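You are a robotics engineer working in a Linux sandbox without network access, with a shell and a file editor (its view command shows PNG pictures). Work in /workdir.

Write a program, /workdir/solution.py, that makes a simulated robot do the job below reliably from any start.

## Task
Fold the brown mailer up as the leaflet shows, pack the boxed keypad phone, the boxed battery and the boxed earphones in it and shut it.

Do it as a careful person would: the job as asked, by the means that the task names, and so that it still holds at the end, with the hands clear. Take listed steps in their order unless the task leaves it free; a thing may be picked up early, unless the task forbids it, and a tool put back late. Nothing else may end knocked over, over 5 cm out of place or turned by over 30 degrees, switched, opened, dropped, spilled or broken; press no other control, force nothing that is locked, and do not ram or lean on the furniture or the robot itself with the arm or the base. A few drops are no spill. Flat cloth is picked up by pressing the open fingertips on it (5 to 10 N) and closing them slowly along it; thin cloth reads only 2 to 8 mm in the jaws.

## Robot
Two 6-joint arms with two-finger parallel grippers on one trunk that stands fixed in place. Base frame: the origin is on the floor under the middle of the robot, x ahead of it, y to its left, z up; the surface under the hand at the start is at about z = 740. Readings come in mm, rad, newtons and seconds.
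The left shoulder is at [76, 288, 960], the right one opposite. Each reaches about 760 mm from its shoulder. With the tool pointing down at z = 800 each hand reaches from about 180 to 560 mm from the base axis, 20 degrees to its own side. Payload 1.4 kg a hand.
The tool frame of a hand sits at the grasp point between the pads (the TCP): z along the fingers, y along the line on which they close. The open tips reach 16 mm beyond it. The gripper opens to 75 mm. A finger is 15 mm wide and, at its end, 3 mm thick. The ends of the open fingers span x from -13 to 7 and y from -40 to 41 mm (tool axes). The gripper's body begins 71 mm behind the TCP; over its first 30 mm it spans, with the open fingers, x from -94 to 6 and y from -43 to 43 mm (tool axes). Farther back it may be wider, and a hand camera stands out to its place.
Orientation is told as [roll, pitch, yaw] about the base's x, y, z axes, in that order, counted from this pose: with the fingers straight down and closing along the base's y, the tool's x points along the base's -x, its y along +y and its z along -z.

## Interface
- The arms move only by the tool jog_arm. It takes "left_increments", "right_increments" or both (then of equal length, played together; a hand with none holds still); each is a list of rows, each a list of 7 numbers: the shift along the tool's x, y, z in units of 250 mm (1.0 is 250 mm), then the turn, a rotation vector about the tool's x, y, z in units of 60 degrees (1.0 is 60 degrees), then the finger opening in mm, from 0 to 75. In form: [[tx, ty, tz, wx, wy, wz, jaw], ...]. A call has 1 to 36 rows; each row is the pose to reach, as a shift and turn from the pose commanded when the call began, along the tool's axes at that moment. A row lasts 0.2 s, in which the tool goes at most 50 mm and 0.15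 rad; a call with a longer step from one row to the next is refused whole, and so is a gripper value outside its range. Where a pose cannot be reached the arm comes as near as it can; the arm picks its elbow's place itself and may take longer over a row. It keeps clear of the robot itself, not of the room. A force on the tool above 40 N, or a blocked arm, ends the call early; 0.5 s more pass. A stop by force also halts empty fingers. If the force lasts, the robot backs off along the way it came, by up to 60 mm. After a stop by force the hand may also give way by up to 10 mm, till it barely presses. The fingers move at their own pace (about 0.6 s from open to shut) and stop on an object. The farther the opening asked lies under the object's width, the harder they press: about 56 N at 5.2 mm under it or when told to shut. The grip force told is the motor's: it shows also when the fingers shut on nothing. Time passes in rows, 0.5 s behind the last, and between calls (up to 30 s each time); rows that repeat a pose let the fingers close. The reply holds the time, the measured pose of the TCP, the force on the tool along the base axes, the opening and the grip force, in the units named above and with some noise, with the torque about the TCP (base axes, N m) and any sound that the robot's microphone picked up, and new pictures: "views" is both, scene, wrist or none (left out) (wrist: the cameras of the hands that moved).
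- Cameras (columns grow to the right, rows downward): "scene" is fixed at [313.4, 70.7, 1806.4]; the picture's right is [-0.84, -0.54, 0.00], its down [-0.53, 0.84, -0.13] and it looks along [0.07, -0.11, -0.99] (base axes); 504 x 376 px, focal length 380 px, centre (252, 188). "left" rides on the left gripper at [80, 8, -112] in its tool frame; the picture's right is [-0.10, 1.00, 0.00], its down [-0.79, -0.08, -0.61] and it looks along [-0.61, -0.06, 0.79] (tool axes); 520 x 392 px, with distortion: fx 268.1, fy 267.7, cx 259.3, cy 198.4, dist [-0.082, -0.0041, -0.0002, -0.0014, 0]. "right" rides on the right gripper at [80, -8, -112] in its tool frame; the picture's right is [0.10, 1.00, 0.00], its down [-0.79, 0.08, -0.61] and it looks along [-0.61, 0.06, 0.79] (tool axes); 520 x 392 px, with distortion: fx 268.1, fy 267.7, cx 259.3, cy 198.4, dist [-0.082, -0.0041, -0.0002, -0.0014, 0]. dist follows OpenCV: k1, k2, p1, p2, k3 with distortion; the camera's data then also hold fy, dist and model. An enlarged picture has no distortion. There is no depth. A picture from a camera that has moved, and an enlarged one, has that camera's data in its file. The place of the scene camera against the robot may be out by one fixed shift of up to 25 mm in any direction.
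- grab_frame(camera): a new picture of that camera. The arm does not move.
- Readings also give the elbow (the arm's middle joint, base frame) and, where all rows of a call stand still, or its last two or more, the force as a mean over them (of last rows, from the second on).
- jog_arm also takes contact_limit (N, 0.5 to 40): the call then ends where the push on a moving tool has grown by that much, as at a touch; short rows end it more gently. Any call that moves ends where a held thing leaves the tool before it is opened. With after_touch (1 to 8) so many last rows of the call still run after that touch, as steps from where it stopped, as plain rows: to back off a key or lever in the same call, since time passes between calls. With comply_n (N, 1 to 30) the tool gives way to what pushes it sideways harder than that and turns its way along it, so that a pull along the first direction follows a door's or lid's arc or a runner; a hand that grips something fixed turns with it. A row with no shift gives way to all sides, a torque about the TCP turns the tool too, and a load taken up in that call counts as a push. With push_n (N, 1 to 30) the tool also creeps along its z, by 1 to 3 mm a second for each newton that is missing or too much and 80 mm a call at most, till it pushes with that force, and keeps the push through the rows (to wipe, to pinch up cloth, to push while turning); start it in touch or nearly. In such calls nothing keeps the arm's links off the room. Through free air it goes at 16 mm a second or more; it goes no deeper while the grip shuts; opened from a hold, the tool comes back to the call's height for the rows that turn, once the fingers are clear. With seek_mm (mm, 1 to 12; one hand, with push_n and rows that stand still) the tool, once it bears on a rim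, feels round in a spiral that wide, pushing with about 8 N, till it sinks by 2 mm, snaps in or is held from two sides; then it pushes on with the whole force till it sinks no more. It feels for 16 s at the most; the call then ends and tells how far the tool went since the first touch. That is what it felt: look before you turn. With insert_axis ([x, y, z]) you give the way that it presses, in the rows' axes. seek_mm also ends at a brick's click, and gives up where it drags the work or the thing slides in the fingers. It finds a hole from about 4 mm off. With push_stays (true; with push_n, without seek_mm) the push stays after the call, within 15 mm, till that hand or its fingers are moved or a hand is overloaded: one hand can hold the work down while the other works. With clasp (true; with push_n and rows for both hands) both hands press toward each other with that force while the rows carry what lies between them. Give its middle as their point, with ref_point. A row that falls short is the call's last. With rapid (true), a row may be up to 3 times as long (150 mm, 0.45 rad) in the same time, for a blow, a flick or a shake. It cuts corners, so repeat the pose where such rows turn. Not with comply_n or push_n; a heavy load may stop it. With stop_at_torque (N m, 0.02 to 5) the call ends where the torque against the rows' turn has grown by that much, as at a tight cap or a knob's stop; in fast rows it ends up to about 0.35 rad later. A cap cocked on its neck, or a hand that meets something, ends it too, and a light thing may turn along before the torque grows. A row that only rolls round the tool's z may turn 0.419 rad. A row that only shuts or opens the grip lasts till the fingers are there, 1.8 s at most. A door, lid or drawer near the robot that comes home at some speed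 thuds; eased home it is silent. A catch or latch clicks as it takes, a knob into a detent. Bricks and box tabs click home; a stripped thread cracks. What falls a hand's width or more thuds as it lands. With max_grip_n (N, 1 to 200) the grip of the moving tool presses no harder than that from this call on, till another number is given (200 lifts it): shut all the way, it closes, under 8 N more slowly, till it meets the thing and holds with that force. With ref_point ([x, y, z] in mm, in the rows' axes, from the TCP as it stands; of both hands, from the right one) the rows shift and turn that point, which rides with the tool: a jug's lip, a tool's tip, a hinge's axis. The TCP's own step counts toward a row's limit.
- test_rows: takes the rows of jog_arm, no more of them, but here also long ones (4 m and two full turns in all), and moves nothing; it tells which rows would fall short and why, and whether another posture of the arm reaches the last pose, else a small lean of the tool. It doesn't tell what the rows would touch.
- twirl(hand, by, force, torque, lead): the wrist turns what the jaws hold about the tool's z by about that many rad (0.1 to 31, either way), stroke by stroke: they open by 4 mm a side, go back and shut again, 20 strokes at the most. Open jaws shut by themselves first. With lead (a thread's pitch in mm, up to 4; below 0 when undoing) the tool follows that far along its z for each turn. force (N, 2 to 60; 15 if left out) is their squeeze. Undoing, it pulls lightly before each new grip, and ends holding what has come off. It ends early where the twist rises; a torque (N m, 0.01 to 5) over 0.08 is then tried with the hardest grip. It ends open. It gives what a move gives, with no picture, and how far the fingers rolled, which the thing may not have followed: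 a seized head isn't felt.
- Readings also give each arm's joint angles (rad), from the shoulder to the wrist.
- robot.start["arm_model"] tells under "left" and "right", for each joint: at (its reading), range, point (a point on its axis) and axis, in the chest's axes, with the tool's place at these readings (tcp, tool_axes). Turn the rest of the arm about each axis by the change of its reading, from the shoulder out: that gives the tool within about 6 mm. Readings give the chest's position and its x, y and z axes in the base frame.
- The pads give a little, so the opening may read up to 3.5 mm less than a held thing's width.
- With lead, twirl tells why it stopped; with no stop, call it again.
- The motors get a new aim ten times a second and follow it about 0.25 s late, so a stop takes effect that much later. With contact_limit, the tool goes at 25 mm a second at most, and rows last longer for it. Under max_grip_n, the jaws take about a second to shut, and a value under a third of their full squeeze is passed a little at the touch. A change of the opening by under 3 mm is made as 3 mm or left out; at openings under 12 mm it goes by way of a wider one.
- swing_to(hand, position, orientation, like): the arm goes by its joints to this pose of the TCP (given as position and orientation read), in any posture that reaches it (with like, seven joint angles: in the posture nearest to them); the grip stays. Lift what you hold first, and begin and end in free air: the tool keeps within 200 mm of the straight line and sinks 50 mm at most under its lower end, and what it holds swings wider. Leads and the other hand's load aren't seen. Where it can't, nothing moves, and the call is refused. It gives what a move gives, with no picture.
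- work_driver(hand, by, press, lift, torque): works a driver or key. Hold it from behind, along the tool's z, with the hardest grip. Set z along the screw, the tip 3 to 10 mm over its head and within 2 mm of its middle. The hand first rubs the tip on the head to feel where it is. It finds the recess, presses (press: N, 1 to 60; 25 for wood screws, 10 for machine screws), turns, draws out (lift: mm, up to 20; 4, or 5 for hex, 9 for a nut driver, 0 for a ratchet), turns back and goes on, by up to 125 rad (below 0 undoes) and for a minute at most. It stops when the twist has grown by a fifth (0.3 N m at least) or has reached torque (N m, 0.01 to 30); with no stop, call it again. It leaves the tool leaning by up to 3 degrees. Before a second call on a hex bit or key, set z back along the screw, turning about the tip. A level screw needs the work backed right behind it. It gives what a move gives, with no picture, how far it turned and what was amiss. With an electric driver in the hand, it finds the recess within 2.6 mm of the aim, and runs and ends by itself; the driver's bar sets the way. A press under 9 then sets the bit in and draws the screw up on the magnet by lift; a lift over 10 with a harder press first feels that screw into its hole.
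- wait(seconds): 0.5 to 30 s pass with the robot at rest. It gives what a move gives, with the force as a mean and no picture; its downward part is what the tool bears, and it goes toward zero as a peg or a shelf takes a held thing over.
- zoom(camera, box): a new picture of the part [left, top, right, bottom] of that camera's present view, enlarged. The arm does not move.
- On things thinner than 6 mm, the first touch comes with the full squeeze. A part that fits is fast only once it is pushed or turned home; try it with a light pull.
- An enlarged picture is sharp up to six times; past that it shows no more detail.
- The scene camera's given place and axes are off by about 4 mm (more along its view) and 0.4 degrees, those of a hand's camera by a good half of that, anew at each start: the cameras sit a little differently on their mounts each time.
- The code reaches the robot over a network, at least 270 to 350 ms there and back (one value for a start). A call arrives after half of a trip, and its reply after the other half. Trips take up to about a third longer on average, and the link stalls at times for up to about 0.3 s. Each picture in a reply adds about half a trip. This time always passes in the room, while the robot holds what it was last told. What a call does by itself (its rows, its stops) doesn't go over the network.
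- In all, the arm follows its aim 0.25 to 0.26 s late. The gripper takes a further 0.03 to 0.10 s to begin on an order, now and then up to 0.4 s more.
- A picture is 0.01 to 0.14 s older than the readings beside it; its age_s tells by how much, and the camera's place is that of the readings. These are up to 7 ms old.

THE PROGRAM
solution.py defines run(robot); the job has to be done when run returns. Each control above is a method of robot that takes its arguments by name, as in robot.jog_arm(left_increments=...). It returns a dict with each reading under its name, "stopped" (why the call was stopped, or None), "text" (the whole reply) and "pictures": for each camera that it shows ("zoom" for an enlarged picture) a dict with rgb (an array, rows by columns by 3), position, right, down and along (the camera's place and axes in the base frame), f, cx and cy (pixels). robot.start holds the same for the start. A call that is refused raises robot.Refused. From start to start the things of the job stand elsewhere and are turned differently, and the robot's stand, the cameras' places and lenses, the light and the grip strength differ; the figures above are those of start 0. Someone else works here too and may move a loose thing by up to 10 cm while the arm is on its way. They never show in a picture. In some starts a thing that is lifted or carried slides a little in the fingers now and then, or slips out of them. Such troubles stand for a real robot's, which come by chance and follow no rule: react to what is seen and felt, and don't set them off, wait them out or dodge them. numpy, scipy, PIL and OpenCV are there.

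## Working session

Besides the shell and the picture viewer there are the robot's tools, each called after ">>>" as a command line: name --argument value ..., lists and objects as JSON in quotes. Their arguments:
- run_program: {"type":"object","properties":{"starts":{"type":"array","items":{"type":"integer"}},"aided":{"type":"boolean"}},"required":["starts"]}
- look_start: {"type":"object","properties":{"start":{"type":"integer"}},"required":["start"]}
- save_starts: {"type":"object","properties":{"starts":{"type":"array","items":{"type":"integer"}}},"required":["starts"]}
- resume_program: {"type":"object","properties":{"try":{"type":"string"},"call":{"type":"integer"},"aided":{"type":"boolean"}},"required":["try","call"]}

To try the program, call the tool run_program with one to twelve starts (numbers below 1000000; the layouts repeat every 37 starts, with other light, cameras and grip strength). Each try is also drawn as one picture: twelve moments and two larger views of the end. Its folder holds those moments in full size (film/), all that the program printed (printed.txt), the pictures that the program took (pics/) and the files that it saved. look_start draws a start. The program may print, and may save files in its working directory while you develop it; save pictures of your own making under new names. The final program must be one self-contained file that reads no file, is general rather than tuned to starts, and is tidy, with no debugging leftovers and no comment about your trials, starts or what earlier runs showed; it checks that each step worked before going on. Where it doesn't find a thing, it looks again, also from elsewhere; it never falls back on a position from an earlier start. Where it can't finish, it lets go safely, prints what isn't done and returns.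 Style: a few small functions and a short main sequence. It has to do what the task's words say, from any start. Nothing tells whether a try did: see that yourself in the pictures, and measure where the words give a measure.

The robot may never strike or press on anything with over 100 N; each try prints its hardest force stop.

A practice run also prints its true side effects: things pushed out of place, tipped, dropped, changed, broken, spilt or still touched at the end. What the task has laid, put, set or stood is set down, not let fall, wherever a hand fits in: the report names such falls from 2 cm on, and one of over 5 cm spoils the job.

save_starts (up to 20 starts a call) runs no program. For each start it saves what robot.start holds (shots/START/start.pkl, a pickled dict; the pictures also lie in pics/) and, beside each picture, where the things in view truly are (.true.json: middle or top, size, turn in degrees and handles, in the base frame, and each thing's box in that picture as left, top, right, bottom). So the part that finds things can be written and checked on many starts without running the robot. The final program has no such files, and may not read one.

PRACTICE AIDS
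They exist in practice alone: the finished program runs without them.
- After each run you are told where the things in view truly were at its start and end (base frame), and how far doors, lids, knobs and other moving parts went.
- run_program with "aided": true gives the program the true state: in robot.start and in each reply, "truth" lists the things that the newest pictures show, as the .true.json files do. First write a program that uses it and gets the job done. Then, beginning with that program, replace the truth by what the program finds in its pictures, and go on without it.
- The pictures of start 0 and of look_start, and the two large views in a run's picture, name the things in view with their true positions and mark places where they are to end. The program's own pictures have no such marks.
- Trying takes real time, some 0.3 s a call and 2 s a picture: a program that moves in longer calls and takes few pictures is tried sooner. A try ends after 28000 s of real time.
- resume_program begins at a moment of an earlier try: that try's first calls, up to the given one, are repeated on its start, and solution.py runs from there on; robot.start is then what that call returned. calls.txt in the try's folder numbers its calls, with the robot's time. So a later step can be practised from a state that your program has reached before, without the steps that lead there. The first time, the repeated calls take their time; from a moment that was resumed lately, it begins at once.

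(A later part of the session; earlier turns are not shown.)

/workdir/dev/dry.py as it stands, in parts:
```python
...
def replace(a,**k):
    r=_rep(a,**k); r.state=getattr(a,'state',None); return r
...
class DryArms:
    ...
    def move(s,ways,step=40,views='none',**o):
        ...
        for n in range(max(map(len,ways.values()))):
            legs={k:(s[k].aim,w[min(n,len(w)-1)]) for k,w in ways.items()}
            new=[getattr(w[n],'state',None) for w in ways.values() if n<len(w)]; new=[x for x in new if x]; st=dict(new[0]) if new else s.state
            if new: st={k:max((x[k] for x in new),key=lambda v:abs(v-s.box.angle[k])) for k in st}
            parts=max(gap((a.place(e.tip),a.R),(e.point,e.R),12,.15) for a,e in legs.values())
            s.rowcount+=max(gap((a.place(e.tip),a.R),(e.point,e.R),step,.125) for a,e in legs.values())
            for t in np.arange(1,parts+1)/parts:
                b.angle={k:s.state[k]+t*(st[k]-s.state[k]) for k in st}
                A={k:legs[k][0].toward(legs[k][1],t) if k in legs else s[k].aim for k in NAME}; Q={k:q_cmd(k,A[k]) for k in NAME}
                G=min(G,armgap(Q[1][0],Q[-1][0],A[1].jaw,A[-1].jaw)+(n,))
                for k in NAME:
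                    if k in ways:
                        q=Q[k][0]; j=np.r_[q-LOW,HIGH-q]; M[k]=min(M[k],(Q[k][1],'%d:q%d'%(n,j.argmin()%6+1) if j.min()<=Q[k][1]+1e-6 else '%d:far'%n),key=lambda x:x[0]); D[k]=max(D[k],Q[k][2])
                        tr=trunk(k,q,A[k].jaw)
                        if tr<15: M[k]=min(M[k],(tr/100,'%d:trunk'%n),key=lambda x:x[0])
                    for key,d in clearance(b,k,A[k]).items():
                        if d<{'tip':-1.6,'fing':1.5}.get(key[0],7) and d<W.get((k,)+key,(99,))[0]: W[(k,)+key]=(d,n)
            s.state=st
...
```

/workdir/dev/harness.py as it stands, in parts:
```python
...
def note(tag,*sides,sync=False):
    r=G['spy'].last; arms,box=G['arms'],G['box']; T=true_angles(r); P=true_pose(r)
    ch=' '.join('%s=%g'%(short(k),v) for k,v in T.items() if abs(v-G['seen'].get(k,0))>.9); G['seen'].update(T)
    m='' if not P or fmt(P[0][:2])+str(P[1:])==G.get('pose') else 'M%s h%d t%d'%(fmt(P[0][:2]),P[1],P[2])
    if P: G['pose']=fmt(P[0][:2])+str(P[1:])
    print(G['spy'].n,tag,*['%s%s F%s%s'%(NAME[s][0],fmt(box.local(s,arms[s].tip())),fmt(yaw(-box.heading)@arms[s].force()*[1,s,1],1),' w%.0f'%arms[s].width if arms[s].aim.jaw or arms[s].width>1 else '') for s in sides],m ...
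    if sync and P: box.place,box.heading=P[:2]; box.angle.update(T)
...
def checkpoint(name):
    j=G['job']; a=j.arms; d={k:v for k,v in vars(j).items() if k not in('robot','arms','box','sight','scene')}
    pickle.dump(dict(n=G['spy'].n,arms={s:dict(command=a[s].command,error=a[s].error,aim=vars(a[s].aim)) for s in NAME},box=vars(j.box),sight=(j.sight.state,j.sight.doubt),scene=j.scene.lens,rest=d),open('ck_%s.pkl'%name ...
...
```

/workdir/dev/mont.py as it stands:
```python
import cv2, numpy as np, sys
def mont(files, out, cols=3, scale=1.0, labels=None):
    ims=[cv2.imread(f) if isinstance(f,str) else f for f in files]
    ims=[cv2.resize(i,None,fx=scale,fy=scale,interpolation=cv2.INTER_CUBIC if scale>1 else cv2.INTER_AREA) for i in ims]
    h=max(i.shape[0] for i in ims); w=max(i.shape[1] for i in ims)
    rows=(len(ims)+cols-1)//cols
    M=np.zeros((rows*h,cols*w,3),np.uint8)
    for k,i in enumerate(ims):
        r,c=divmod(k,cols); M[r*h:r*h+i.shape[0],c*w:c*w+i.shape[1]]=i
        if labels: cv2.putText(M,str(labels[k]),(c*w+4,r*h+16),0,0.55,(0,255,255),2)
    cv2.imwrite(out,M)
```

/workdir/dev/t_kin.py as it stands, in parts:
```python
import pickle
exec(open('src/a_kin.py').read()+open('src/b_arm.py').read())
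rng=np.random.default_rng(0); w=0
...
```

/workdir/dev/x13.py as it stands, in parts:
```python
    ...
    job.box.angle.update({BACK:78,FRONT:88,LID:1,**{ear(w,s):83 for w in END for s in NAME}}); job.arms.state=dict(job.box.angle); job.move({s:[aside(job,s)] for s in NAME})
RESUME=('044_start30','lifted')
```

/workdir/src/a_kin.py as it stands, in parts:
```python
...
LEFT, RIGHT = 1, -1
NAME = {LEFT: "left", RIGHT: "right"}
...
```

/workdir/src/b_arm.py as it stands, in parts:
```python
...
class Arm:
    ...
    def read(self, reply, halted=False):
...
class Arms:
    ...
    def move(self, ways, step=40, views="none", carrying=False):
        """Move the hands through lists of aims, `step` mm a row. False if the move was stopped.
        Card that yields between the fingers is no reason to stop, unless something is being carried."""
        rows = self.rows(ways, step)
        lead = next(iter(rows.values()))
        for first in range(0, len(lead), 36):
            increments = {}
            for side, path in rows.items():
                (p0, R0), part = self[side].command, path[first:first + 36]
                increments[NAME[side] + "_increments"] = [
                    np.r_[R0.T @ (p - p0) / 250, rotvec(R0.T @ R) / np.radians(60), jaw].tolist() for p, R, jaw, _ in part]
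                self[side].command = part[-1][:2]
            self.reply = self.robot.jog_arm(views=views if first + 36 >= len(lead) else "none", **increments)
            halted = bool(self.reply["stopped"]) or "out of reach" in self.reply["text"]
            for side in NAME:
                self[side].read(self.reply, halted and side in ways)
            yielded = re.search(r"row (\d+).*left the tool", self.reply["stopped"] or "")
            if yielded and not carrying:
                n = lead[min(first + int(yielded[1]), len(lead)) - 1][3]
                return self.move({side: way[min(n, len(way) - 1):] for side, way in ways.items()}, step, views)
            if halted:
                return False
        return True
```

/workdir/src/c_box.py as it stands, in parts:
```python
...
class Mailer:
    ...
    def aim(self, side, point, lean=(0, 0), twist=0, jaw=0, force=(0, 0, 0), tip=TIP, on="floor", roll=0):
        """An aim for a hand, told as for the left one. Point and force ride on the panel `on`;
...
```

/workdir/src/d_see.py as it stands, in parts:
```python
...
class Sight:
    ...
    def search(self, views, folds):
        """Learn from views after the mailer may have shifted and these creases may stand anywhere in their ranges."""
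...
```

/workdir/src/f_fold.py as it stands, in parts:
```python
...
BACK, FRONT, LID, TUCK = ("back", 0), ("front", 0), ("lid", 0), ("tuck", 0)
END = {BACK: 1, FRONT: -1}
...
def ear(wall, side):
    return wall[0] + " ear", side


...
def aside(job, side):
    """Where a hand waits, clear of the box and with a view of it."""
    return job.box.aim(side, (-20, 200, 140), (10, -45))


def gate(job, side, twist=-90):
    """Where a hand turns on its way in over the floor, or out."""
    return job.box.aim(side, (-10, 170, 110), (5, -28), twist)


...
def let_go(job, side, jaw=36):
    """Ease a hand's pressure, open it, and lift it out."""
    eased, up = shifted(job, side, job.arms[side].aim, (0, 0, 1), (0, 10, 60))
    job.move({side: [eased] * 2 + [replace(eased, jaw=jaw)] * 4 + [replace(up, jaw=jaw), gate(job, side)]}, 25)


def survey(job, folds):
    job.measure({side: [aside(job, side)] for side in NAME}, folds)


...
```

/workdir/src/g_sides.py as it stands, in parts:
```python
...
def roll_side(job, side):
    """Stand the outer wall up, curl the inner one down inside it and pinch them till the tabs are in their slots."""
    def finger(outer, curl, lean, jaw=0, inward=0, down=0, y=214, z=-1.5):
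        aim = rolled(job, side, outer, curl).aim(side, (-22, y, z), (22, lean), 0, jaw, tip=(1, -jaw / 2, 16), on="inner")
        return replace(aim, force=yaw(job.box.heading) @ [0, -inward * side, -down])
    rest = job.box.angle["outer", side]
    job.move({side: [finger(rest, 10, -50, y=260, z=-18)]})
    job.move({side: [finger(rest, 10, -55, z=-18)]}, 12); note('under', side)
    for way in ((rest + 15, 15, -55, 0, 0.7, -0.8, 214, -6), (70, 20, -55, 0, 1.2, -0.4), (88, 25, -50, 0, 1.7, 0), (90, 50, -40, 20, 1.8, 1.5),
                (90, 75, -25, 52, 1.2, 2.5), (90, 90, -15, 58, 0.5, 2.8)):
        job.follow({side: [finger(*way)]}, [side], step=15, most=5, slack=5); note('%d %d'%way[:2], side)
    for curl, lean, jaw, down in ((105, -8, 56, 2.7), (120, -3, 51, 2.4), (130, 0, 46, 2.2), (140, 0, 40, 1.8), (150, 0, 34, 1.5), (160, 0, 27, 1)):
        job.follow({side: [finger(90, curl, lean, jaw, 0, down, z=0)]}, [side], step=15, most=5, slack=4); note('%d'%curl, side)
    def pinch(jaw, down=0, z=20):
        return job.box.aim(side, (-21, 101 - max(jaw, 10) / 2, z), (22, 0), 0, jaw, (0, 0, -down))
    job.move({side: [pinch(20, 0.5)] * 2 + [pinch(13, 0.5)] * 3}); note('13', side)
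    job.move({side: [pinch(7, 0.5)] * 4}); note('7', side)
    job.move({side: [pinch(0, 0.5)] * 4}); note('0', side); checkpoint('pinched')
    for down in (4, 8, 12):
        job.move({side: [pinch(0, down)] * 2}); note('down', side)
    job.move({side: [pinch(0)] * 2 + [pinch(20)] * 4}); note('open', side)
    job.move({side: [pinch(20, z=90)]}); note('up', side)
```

View /workdir/dev/a.png

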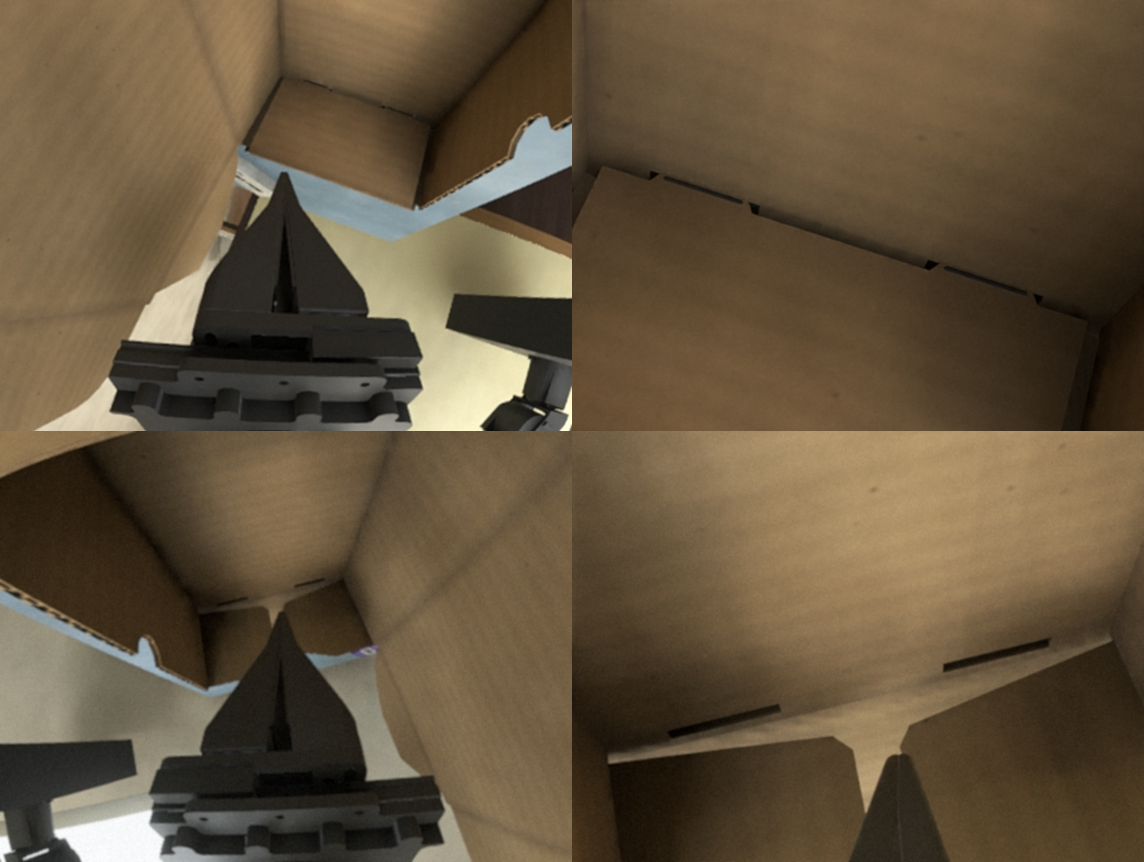

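```bash
cd /workdir && python - <<'EOF'
import cv2,numpy as np,sys
sys.path.insert(0,'dev'); from mont import mont
a=cv2.imread('runs/048_start30/pics/410_zoom.png'); b=cv2.imread('runs/048_start30/pics/415_zoom.png'); print(a.shape)
g=lambda i:np.uint8(np.clip((i/255.)**.7*400,0,255))
mont([g(a[135:215,55:195]),g(a[215:295,305:445]),g(b[235:315,70:210]),g(b[165:245,320:460])],'dev/a.png',2,4.5)
EOF
```

```text
(392, 520, 3)
```

View /workdir/dev/a.png

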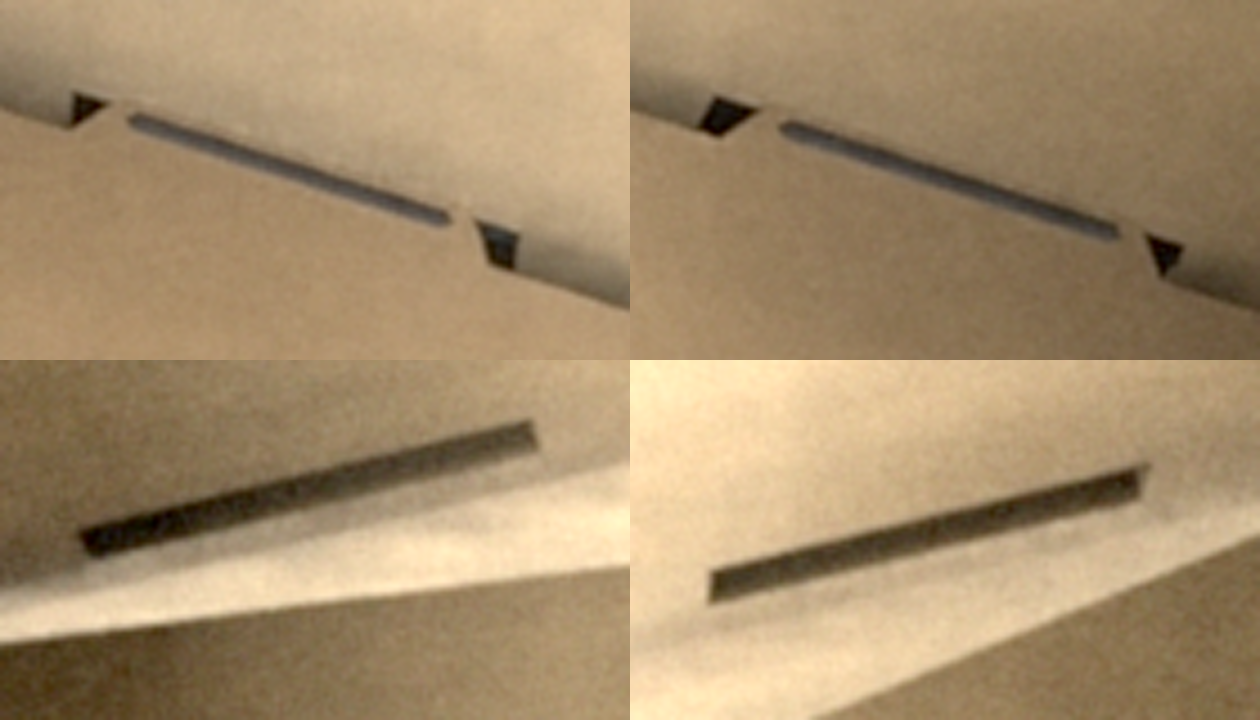

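```bash
cd /workdir && cat > dev/x14.py <<'EOF'
def main(job):
    side=LEFT; job.box.angle.update({('outer',1):90,('rim',1):70,('inner',1):109,BACK:85,FRONT:86})
    survey(job,{})
    def f(z,force=0,inward=0): return job.box.aim(side,(0,93,z),(8,-38),-90,0,(0,-inward,-force))
    def g(y,z,force=0): return job.box.aim(-side,(-12,-y,z),(22,-36),0,0,(0,-force,0))
    job.move({side:[gate(job,side),f(90)],-side:[job.box.aim(-side,(-15,60,130),(22,-25),0),g(40,90)]})
    job.move({side:[f(75),f(69,1),f(68,5)],-side:[g(70,30),g(78,15)]},10); note('on',side,-side)
    job.move({side:[f(68,5,1.5)]*3,-side:[g(87,14,1),g(88,14,4)]},5); note('push',side,-side)
    for F,P in ((5,5),(9,5),(13,5),(17,5),(17,8),(21,8)):
        job.move({side:[f(68,F,P/2)]*2,-side:[g(88,14,P)]}); note('%d'%F,side,-side)
    job.move({side:[f(68,8)],-side:[g(75,15)]},10);note('off',side)
    job.move({side:[f(69),f(95),gate(job,side)],-side:[g(40,90),job.box.aim(-side,(-15,60,130),(22,-25),0)]}); note('off',side)
    survey(job,{})
def PRE(job):
    job.box.angle.update({BACK:85,FRONT:88,LID:1,**{ear(w,s):83 for w in END for s in NAME}}); job.arms.state=dict(job.box.angle); job.move({s:[aside(job,s)] for s in NAME})
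RESUME=('045_start30','side1')
EOF
./dry x14 at=438,-1,0; ./mk x14
```

```text
main:7 gap21[14,8]@1
main:8 gap-5[14,13]@1
main:10 gap-29[7,9]@8
main:11 gap-9[15,9]@0
main:12 gap18[15,8]@0
rows 73 aims 27
```

```bash
cd /workdir && sed -i 's/Q={k:q_cmd(k,A\[k\]) for k in NAME}/Q={k:q_cmd(k,A[k]) for k in NAME}; QT={k:q_true(k,A[k])[0] for k in NAME}/; s/armgap(Q\[1\]\[0\],Q\[-1\]\[0\],/armgap(QT[1],QT[-1],/' dev/dry.py && sed -i 's/(0,93,z),(8,-38),-90,0/(-5,94,z),(12,-36),0,0/; s/gate(job,side)/gate(job,side,0)/g; s/,(21,8))/)/' dev/x14.py && ./dry x14 at=438,-1,0 show=14; ./mk x14
```

```text
main:7 l.fing-wL=-6@2 l.body-wL=-4@2
main:8 gap20[14,14]@1 l.fing-wL=-6@0 l.body-wL=-4@0
main:10 gap20[14,14]@0 l.fing-wL=-6@0 l.body-wL=-4@0
main:11 gap25[13,14]@0 l.fing-wL=-6@0 l.body-wL=-4@0
main:12 l.fing-wL=-6@0 l.body-wL=-4@0
rows 53 aims 25
```

View /workdir/dev/a.png

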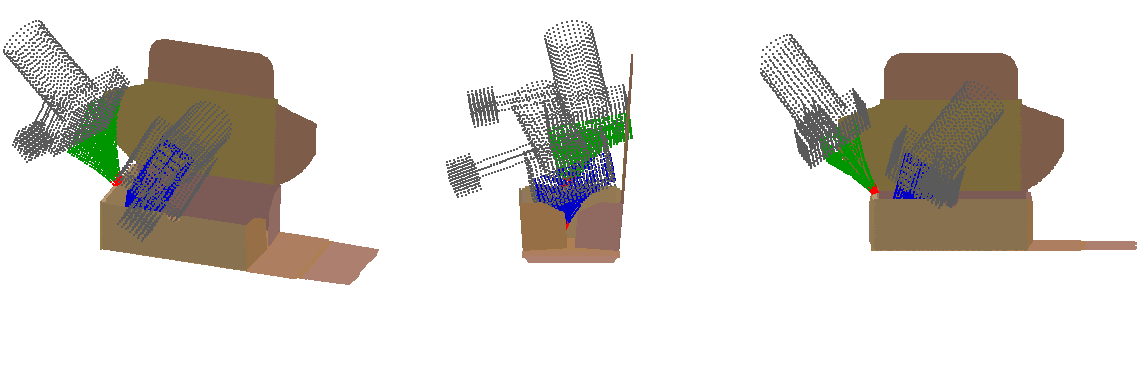

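```bash
cd /workdir && sed -i 's/(-5,94,z),(12,-36),0,0/(-12,94,z),(22,-36),0,0/' dev/x14.py && ./dry x14 at=438,-1,0; ./mk x14
```

```text
main:8 gap23[14,14]@1
main:10 gap23[14,14]@0
main:11 gap27[13,14]@0
rows 54 aims 25
```

>>> resume_program --try "045_start30" --call 348 --aided true

```text
start 30: the program ran to its end; ended at 689 s after 12 calls; force stops 0; side effects: none; picture: runs/049_start30/film.png
truly, at the start (base frame, mm): brown mailer middle [409.0, -78.0, 741.0], turned -84.0 degrees; boxed keypad phone middle [569.0, 327.0, 749.0], turned 131.0 degrees; brown mailer inside top [413.0, -78.0, 743.0], turned -84.0 degrees; boxed battery middle [599.0, -274.0, 748.0], turned 30.0 degrees; boxed earphones middle [608.0, -383.0, 748.0], turned -61.0 degrees; brown mailer left front ear middle [308.0, 34.0, 741.0], turned to -0.0 degrees (shut 90.0, open 0.0); brown mailer left outer wall middle [396.0, 51.0, 741.0], turned to -0.0 degrees (shut 90.0, open 0.0); brown mailer left wall top middle [393.0, 86.0, 741.0], turned to 0.0 degrees (shut 90.0, open 0.0); brown mailer left inner wall middle [390.0, 120.0, 741.0], turned to 0.0 degrees (shut 90.0, open 0.0); brown mailer front wall middle [319.0, -87.0, 741.0], turned to 0.0 degrees (shut 90.0, open 0.0); brown mailer left back ear middle [486.0, 51.0, 741.0], turned to 0.0 degrees (shut 90.0, open 0.0); brown mailer back wall middle [499.0, -70.0, 741.0], turned to -0.0 degrees (shut 90.0, open 0.0); brown mailer right front ear middle [332.0, -208.0, 741.0], turned to -0.0 degrees (shut 90.0, open 0.0); brown mailer right outer wall middle [421.0, -208.0, 741.0], turned to -0.0 degrees (shut 90.0, open 0.0); brown mailer left lid wing middle [577.0, 49.0, 741.0], turned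 to 0.0 degrees (shut 90.0, open 0.0); brown mailer right inner wall middle [428.0, -277.0, 741.0], turned to 0.0 degrees (shut 90.0, open 0.0)
truly, at the end (base frame, mm): brown mailer middle [488.0, -22.0, 741.0], turned -71.0 degrees; boxed keypad phone middle [569.0, 324.0, 749.0], turned 132.0 degrees; brown mailer inside top [492.0, -21.0, 743.0], turned -71.0 degrees; boxed battery middle [599.0, -274.0, 748.0], turned 30.0 degrees; boxed earphones middle [608.0, -383.0, 748.0], turned -61.0 degrees; brown mailer left wall top middle [443.0, 107.0, 794.0], turned to 50.5 degrees (shut 90.0, open 0.0); brown mailer left lid wing middle [523.0, 107.0, 862.0], turned to 1.3 degrees (shut 90.0, open 0.0); brown mailer left inner wall middle [453.0, 78.0, 805.0], turned to 63.0 degrees (shut 90.0, open 0.0); brown mailer left outer wall middle [450.0, 90.0, 766.0], turned to 51.3 degrees (shut 90.0, open 0.0); brown mailer right front ear middle [488.0, -127.0, 773.0], turned to 81.2 degrees (shut 90.0, open 0.0); brown mailer left back ear middle [491.0, 84.0, 775.0], turned to 80.9 degrees (shut 90.0, open 0.0); brown mailer left front ear middle [423.0, 59.0, 773.0], turned to 83.9 degrees (shut 90.0, open 0.0); brown mailer right lid wing middle [596.0, -102.0, 862.0], turned to 0.0 degrees (shut 90.0, open 0.0); brown mailer right wall top middle [542.0, -178.0, 742.0], turned to 0.2 degrees (shut 90.0, open 0.0); brown mailer right inner wall middle [554.0, -210.0, 742.0], turned to -0.2 degrees (shut 90.0, open 0.0); brown mailer right outer wall middle [531.0, -145.0, 742.0], turned to 0.0 degrees (shut 90.0, open 0.0)
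truly, parts that move: brown mailer left front ear turns from 90 (shut) to 0 (open) degrees: -0 at the start, -0 to 89.6 on the way, 83.9 at the end; brown mailer left outer wall turns from 90 (shut) to 0 (open) degrees: -0 at the start, -0 to 89.9 on the way, 51.3 at the end; brown mailer left wall top turns from 90 (shut) to 0 (open) degrees: 0 at the start, 0 to 69.5 on the way, 50.5 at the end; brown mailer left inner wall turns from 90 (shut) to 0 (open) degrees: 0 at the start, 0 to 109.1 on the way, 63 at the end; brown mailer front wall turns from 90 (shut) to 0 (open) degrees: 0 at the start, 0 to 86.3 on the way, 86.3 at the end; brown mailer left back ear turns from 90 (shut) to 0 (open) degrees: 0 at the start, 0 to 89.5 on the way, 80.9 at the end; brown mailer back wall turns from 90 (shut) to 0 (open) degrees: -0 at the start, -0 to 84.6 on the way, 82.9 at the end; brown mailer right front ear turns from 90 (shut) to 0 (open) degrees: -0 at the start, -0 to 81.3 on the way, 81.2 at the end
349  see 351 (437.0 -4.9) 0.7 /(450 -9) 0 
351 on l(-16 98 64) F(0.3 -0.8 -4.2) r(16 -91 61) F(2.3 -7.0 -8.4) M(451 -9) h0 t0 rL=69.4 iL=108.9 oL=89.8 beL=89.5 feL=89.6 wL=1.4 bac=84.3 fro=86.3 beR=80.1
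352 push l(-16 100 64) F(1.1 -3.7 -6.3) r(19 -101 61) F(2.2 -11.0 -8.1) M(468 -1) h10 t0 bac=82.9
353 5 l(-16 99 65) F(1.2 -4.6 -6.4) r(19 -104 63) F(1.6 -10.7 -6.9) M(477 3) h16 t0 
354 9 l(-17 100 63) F(1.0 -4.4 -9.9) r(19 -105 63) F(1.6 -10.6 -6.9)  
355 13 l(-17 100 62) F(0.5 -3.9 -13.0) r(19 -105 63) F(1.6 -10.6 -6.9)  
356 17 l(-19 101 61) F(0.3 -3.8 -16.8) r(19 -105 63) F(1.5 -10.6 -6.8) M(477 4) h16 t0 
357 17 l(-19 101 61) F(0.5 -5.5 -17.1) r(19 -107 64) F(1.3 -12.8 -6.2) M(477 4) h16 t1 
358 off l(-17 101 63) F(0.9 -2.3 -9.0) M(477 4) h16 t0 iL=90 rL=63 feR=81.3
359 off l(-12 169 111) F(-0.0 0.1 0.5) M(488 -22) h19 t0 rL=50.5 iL=63 oL=51.3 beL=80.9 feL=83.9
360  see 241 (474.3 -16.7) 19.6 /(488 -22) 19
```

```bash
cd /workdir && ls runs/049_start30/film; python - <<'EOF'
import pickle
L=pickle.load(open('runs/049_start30/log.pkl','rb'))
for r in L[:4]: print(r['n'],r.get('time'),r['right_position'],r['right_orientation'],r['right_force'],r['right_wrist_torque'],r['right_joint angles'] if 'right_joint angles' in r else '', r['left_position'],r['left_force'])
EOF
python - <<'EOF'
import sys,glob,cv2; sys.path.insert(0,'/workdir/dev')
from mont import mont
f=sorted(glob.glob('/workdir/runs/049_start30/film/*.png')); print(cv2.imread(f[0]).shape); mont(f[-3:],'/workdir/dev/a.png',3,1)
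EOF
```

```text
00_664s.png
01_664s.png
02_664s.png
03_664s.png
04_664s.png
05_664s.png
06_689s.png
07_689s.png
08_689s.png
09_689s.png
10_689s.png
11_689s.png
349 666.5 [440.4, -210.3, 918.7] [0.854, -0.306, -0.107] [-2.4, 0.5, 0.1] [-0.01, -0.06, -0.01] [-0.094, 0.396, 0.0, 1.81, 0.616, 0.721, 0.017] [426.4, 207.7, 891.5] [-1.8, -0.9, 0.6]
350 669.5 [446.1, 38.8, 894.3] [0.792, -0.487, -0.208] [-4.2, -3.1, 0.9] [-0.05, 0.06, 0.01] [0.579, 0.473, 0.0, 1.876, -0.08, 1.297, 0.707] [430.3, 91.7, 847.2] [1.7, -0.8, 0.9]
351 672.6 [452.3, 82.2, 825.6] [0.794, -0.485, -0.206] [-1.5, -2.8, 1.2] [-0.01, 0.0, 0.03] [0.651, 0.719, 0.0, 1.792, -0.251, 1.349, 0.756] [425.9, 93.9, 824.6] [-2.1, 1.6, 5.3]
352 674.5 [454.8, 92.2, 825.0] [0.799, -0.488, -0.209] [-1.1, -5.3, -0.8] [-0.09, 0.04, -0.04] [0.667, 0.744, 0.0, 1.754, -0.246, 1.361, 0.766] [425.9, 95.9, 824.6] [-1.6, 1.8, 6.0]
(400, 640, 3)
```

View /workdir/dev/a.png

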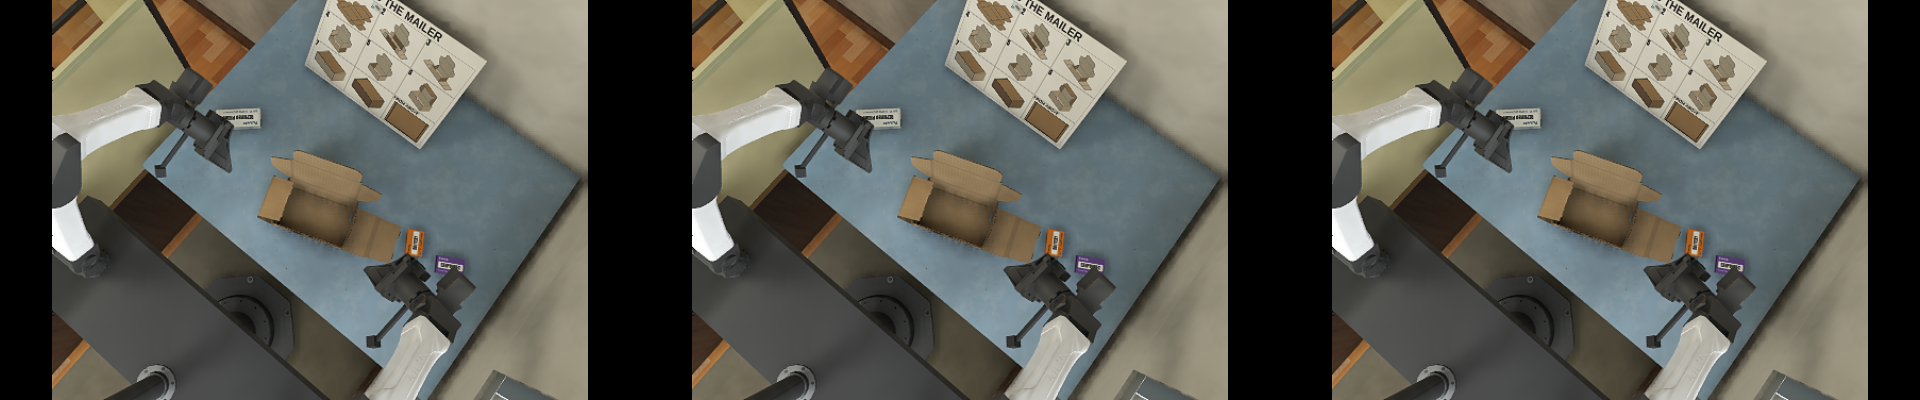

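```bash
cd /workdir && python - <<'EOF'
import pickle
L=pickle.load(open('runs/049_start30/log.pkl','rb'))
for r in L[1:4]: print(r['n'],[l for l in r['text'].split('\n') if not l.startswith(('left_','right_','chest','time'))], [k for k in r if not k.startswith(('left_','right_'))])
EOF
tail -12 runs/049_start30/calls.txt
```

```text
350 ["left joints allow a turn about the tool's z of: [2.618, -1.571]", "right joints allow a turn about the tool's z of: [1.222, -2.793]"] ['stopped', 'text', 'time', "left joints allow a turn about the tool's z of", "right joints allow a turn about the tool's z of", 'chest position', 'chest axes', 'truth', 'n']
351 ["left joints allow a turn about the tool's z of: [2.618, -1.571]", "right joints allow a turn about the tool's z of: [1.222, -2.793]"] ['stopped', 'text', 'time', "left joints allow a turn about the tool's z of", "right joints allow a turn about the tool's z of", 'chest position', 'chest axes', 'truth', 'n']
352 ["left joints allow a turn about the tool's z of: [2.618, -1.571]", "right joints allow a turn about the tool's z of: [1.222, -2.793]"] ['stopped', 'text', 'time', "left joints allow a turn about the tool's z of", "right joints allow a turn about the tool's z of", 'chest position', 'chest axes', 'truth', 'n']
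349 666.5 s jog_arm
350 669.5 s jog_arm
351 672.6 s jog_arm
352 674.5 s jog_arm
353 675.9 s jog_arm
354 677.4 s jog_arm
355 678.9 s jog_arm
356 680.3 s jog_arm
357 681.9 s jog_arm
358 683.5 s jog_arm
359 686.5 s jog_arm
360 688.7 s jog_arm
```

```bash
cd /workdir && python - <<'EOF'
s=open('src/b_arm.py').read()
a=s.index('            halted = bool(')
s=s[:a]+'''            stopped, short = self.reply["stopped"], "out of reach" in self.reply["text"]
            aims = {side: [self[side].aim] for side in NAME}
            for side in NAME:
                self[side].read(self.reply, stopped or short and side in ways)
            yielded = re.search(r"row (\\d+).*left the tool", stopped or "")
            if yielded and not carrying:
                n = lead[min(first + int(yielded[1]), len(lead)) - 1][3]
                return self.move({**aims, **{side: way[min(n, len(way) - 1):] for side, way in ways.items()}}, step, views)
            if stopped or short:
                return False
        return True
'''
open('src/b_arm.py','w').write(s)
s=open('src/g_sides.py').read()
a=s.index("    job.move({side: [pinch(7, 0.5)]")
s=s[:a]+'''    job.move({side: [pinch(7, 0.5)] * 4}); note('7', side); checkpoint('pinched')
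    job.move({side: [pinch(7)] + [pinch(20)] * 4 + [pinch(20, z=90)]}); note('up', side)
'''
open('src/g_sides.py','w').write(s)
s=open('dev/x14.py').read()
s=s.replace("    side=LEFT; job","    side=LEFT; roll_side(job,side); let_go(job,-side); job").replace("    survey(job,{})\n    def f","    survey(job,{}); checkpoint('side1')\n    def f").replace("('045_start30','side1')","('044_start30','lifted')")
open('dev/x14.py','w').write(s)
EOF
./mk x14
```

```text
(no output)
```

>>> resume_program --try "044_start30" --call 310 --aided true

```text
start 30: the program ran to its end; ended at 679 s after 44 calls; force stops 0; side effects: none; picture: runs/050_start30/film.png
truly, at the start (base frame, mm): brown mailer middle [409.0, -78.0, 741.0], turned -84.0 degrees; boxed keypad phone middle [569.0, 327.0, 749.0], turned 131.0 degrees; brown mailer inside top [413.0, -78.0, 743.0], turned -84.0 degrees; boxed battery middle [599.0, -274.0, 748.0], turned 30.0 degrees; boxed earphones middle [608.0, -383.0, 748.0], turned -61.0 degrees; brown mailer left front ear middle [308.0, 34.0, 741.0], turned to -0.0 degrees (shut 90.0, open 0.0); brown mailer left outer wall middle [396.0, 51.0, 741.0], turned to -0.0 degrees (shut 90.0, open 0.0); brown mailer left wall top middle [393.0, 86.0, 741.0], turned to 0.0 degrees (shut 90.0, open 0.0); brown mailer left inner wall middle [390.0, 120.0, 741.0], turned to 0.0 degrees (shut 90.0, open 0.0); brown mailer front wall middle [319.0, -87.0, 741.0], turned to 0.0 degrees (shut 90.0, open 0.0); brown mailer left back ear middle [486.0, 51.0, 741.0], turned to 0.0 degrees (shut 90.0, open 0.0); brown mailer back wall middle [499.0, -70.0, 741.0], turned to -0.0 degrees (shut 90.0, open 0.0); brown mailer right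 front ear middle [332.0, -208.0, 741.0], turned to -0.0 degrees (shut 90.0, open 0.0); brown mailer right outer wall middle [421.0, -208.0, 741.0], turned to -0.0 degrees (shut 90.0, open 0.0); brown mailer left lid wing middle [577.0, 49.0, 741.0], turned to 0.0 degrees (shut 90.0, open 0.0); brown mailer right inner wall middle [428.0, -277.0, 741.0], turned to 0.0 degrees (shut 90.0, open 0.0)
truly, at the end (base frame, mm): brown mailer middle [441.0, -14.0, 741.0], turned -91.0 degrees; boxed keypad phone middle [569.0, 324.0, 749.0], turned 132.0 degrees; brown mailer inside top [445.0, -14.0, 743.0], turned -91.0 degrees; boxed battery middle [599.0, -274.0, 748.0], turned 30.0 degrees; boxed earphones middle [608.0, -383.0, 748.0], turned -61.0 degrees; brown mailer left lid wing middle [504.0, 95.0, 863.0], turned to 1.4 degrees (shut 90.0, open 0.0); brown mailer right lid wing middle [503.0, -125.0, 863.0], turned to 0.0 degrees (shut 90.0, open 0.0); brown mailer left wall top middle [442.0, 81.0, 805.0], turned to 81.6 degrees (shut 90.0, open 0.0); brown mailer right inner wall middle [440.0, -213.0, 742.0], turned to -0.0 degrees (shut 90.0, open 0.0); brown mailer right wall top middle [440.0, -179.0, 742.0], turned to 0.4 degrees (shut 90.0, open 0.0); brown mailer left outer wall middle [442.0, 84.0, 773.0], turned to 89.6 degrees (shut 90.0, open 0.0); brown mailer right front ear middle [406.0, -113.0, 772.0], turned to 81.4 degrees (shut 90.0, open 0.0); brown mailer left inner wall middle [442.0, 77.0, 774.0], turned to 97.6 degrees (shut 90.0, open 0.0); brown mailer right outer wall middle [440.0, -144.0, 742.0], turned to 0.2 degrees (shut 90.0, open 0.0); brown mailer right back ear middle [475.0, -114.0, 773.0], turned to 80.2 degrees (shut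 90.0, open 0.0); brown mailer left back ear middle [476.0, 80.0, 773.0], turned to 89.5 degrees (shut 90.0, open 0.0)
truly, parts that move: brown mailer left front ear turns from 90 (shut) to 0 (open) degrees: -0 at the start, -0 to 90 on the way, 89.5 at the end; brown mailer left outer wall turns from 90 (shut) to 0 (open) degrees: -0 at the start, -0 to 90.4 on the way, 89.6 at the end; brown mailer left wall top turns from 90 (shut) to 0 (open) degrees: 0 at the start, 0 to 97.8 on the way, 81.6 at the end; brown mailer left inner wall turns from 90 (shut) to 0 (open) degrees: 0 at the start, 0 to 106 on the way, 97.6 at the end; brown mailer front wall turns from 90 (shut) to 0 (open) degrees: 0 at the start, 0 to 88.4 on the way, 88.2 at the end; brown mailer left back ear turns from 90 (shut) to 0 (open) degrees: 0 at the start, 0 to 90.1 on the way, 89.5 at the end; brown mailer back wall turns from 90 (shut) to 0 (open) degrees: -0 at the start, -0 to 87.9 on the way, 87.9 at the end; brown mailer right front ear turns from 90 (shut) to 0 (open) degrees: -0 at the start, -0 to 81.5 on the way, 81.4 at the end
312 under l(-20 211 44) F(0.0 -0.4 0.4) M(441 -15) h-1 t0 iL=1 feR=81.5 fro=88.4 beR=80.2 oL=25.6 feL=81.5 bac=83.8 beL=80.7
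316 40 15 l(-22 182 82) F(-0.2 -0.4 0.4)  iL=2.2 rL=2.6 oL=41.9 feL=84.1 wL=1.4
321 70 20 l(-23 124 113) F(0.3 -1.4 -0.1)  iL=4.1 rL=4.9 oL=72 feL=87.8 beL=85.7 bac=81.8
324 88 25 l(-21 83 116) F(0.3 -1.5 -1.0)  iL=6.6 rL=7.8 feL=90 oL=90.4 beL=90
327 90 50 l(-21 60 104) F(0.5 -1.4 -3.4) w20  iL=12.9 rL=32.3 lid=1.3
329 90 75 l(-22 50 83) F(0.0 -0.1 -3.6) w52  rL=59.4
330 90 90 l(-23 47 71) F(0.4 0.2 -4.4) w58  rL=66.6 iL=21.8
332 105 l(-23 49 54) F(0.1 0.6 -2.6) w55  rL=74.4 iL=38.1
333 120 l(-22 53 45) F(0.7 0.1 -3.6) w51  rL=82.9 iL=42.2
334 130 l(-21 52 38) F(0.5 0.6 -3.2) w46  rL=89.3
336 140 l(-20 59 31) F(0.1 0.8 -2.8) w40  iL=48.1 rL=92.4
337 150 l(-20 65 28) F(0.5 0.6 -3.4) w34  iL=53.8 rL=96.1 bac=85.5
338 160 l(-20 72 24) F(0.1 1.2 -2.9) w27  iL=61.6 rL=97.8
339 13 l(-20 89 25) F(0.9 0.4 -2.7) w15  iL=98.1 rL=73.6
340 7 l(-20 93 25) F(1.0 -0.1 -3.2) w9 M(442 -14) h-1 t0 iL=106
== checkpoint pinched 340 t=645
341 up l(-22 92 87) F(-0.3 0.3 1.4) w20  rL=78 iL=101.2
343  see 456 (427.7 -10.1) -0.0 /(441 -14) -1 
== checkpoint side1 343 t=656
345 on l(-16 97 66) F(0.6 -1.0 -5.1) r(-13 -77 18) F(0.4 -1.1 -0.9) M(441 -14) h-1 t0 rL=79.6 iL=99.6
  ! 346 heard click, click
346 push l(-16 95 66) F(0.3 -1.7 -4.9) r(-11 -94 24) F(0.4 -4.3 -1.8)  rL=81.5 bac=87.8
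347 5 l(-16 95 67) F(0.3 -2.6 -4.6) r(-11 -94 23) F(0.6 -5.5 -1.9)  
348 9 l(-17 95 65) F(0.3 -2.6 -8.4) r(-11 -94 24) F(0.6 -5.5 -2.0)  
349 13 l(-17 96 64) F(-0.1 -2.3 -11.9) r(-11 -94 24) F(0.6 -5.5 -1.9)  
350 17 l(-18 97 63) F(-0.1 -2.3 -15.9) r(-11 -94 24) F(0.6 -5.5 -1.9)  
351 17 l(-19 96 63) F(-0.1 -3.6 -15.6) r(-11 -95 25) F(0.5 -8.1 -1.7)  
352 off l(-16 96 65) F(0.0 -0.1 -7.6)  iL=97.7
353 off l(-10 169 112) F(-0.0 -0.0 -0.3)  
354  see 438 (427.7 -9.9) 0.1 /(441 -14) -1
```

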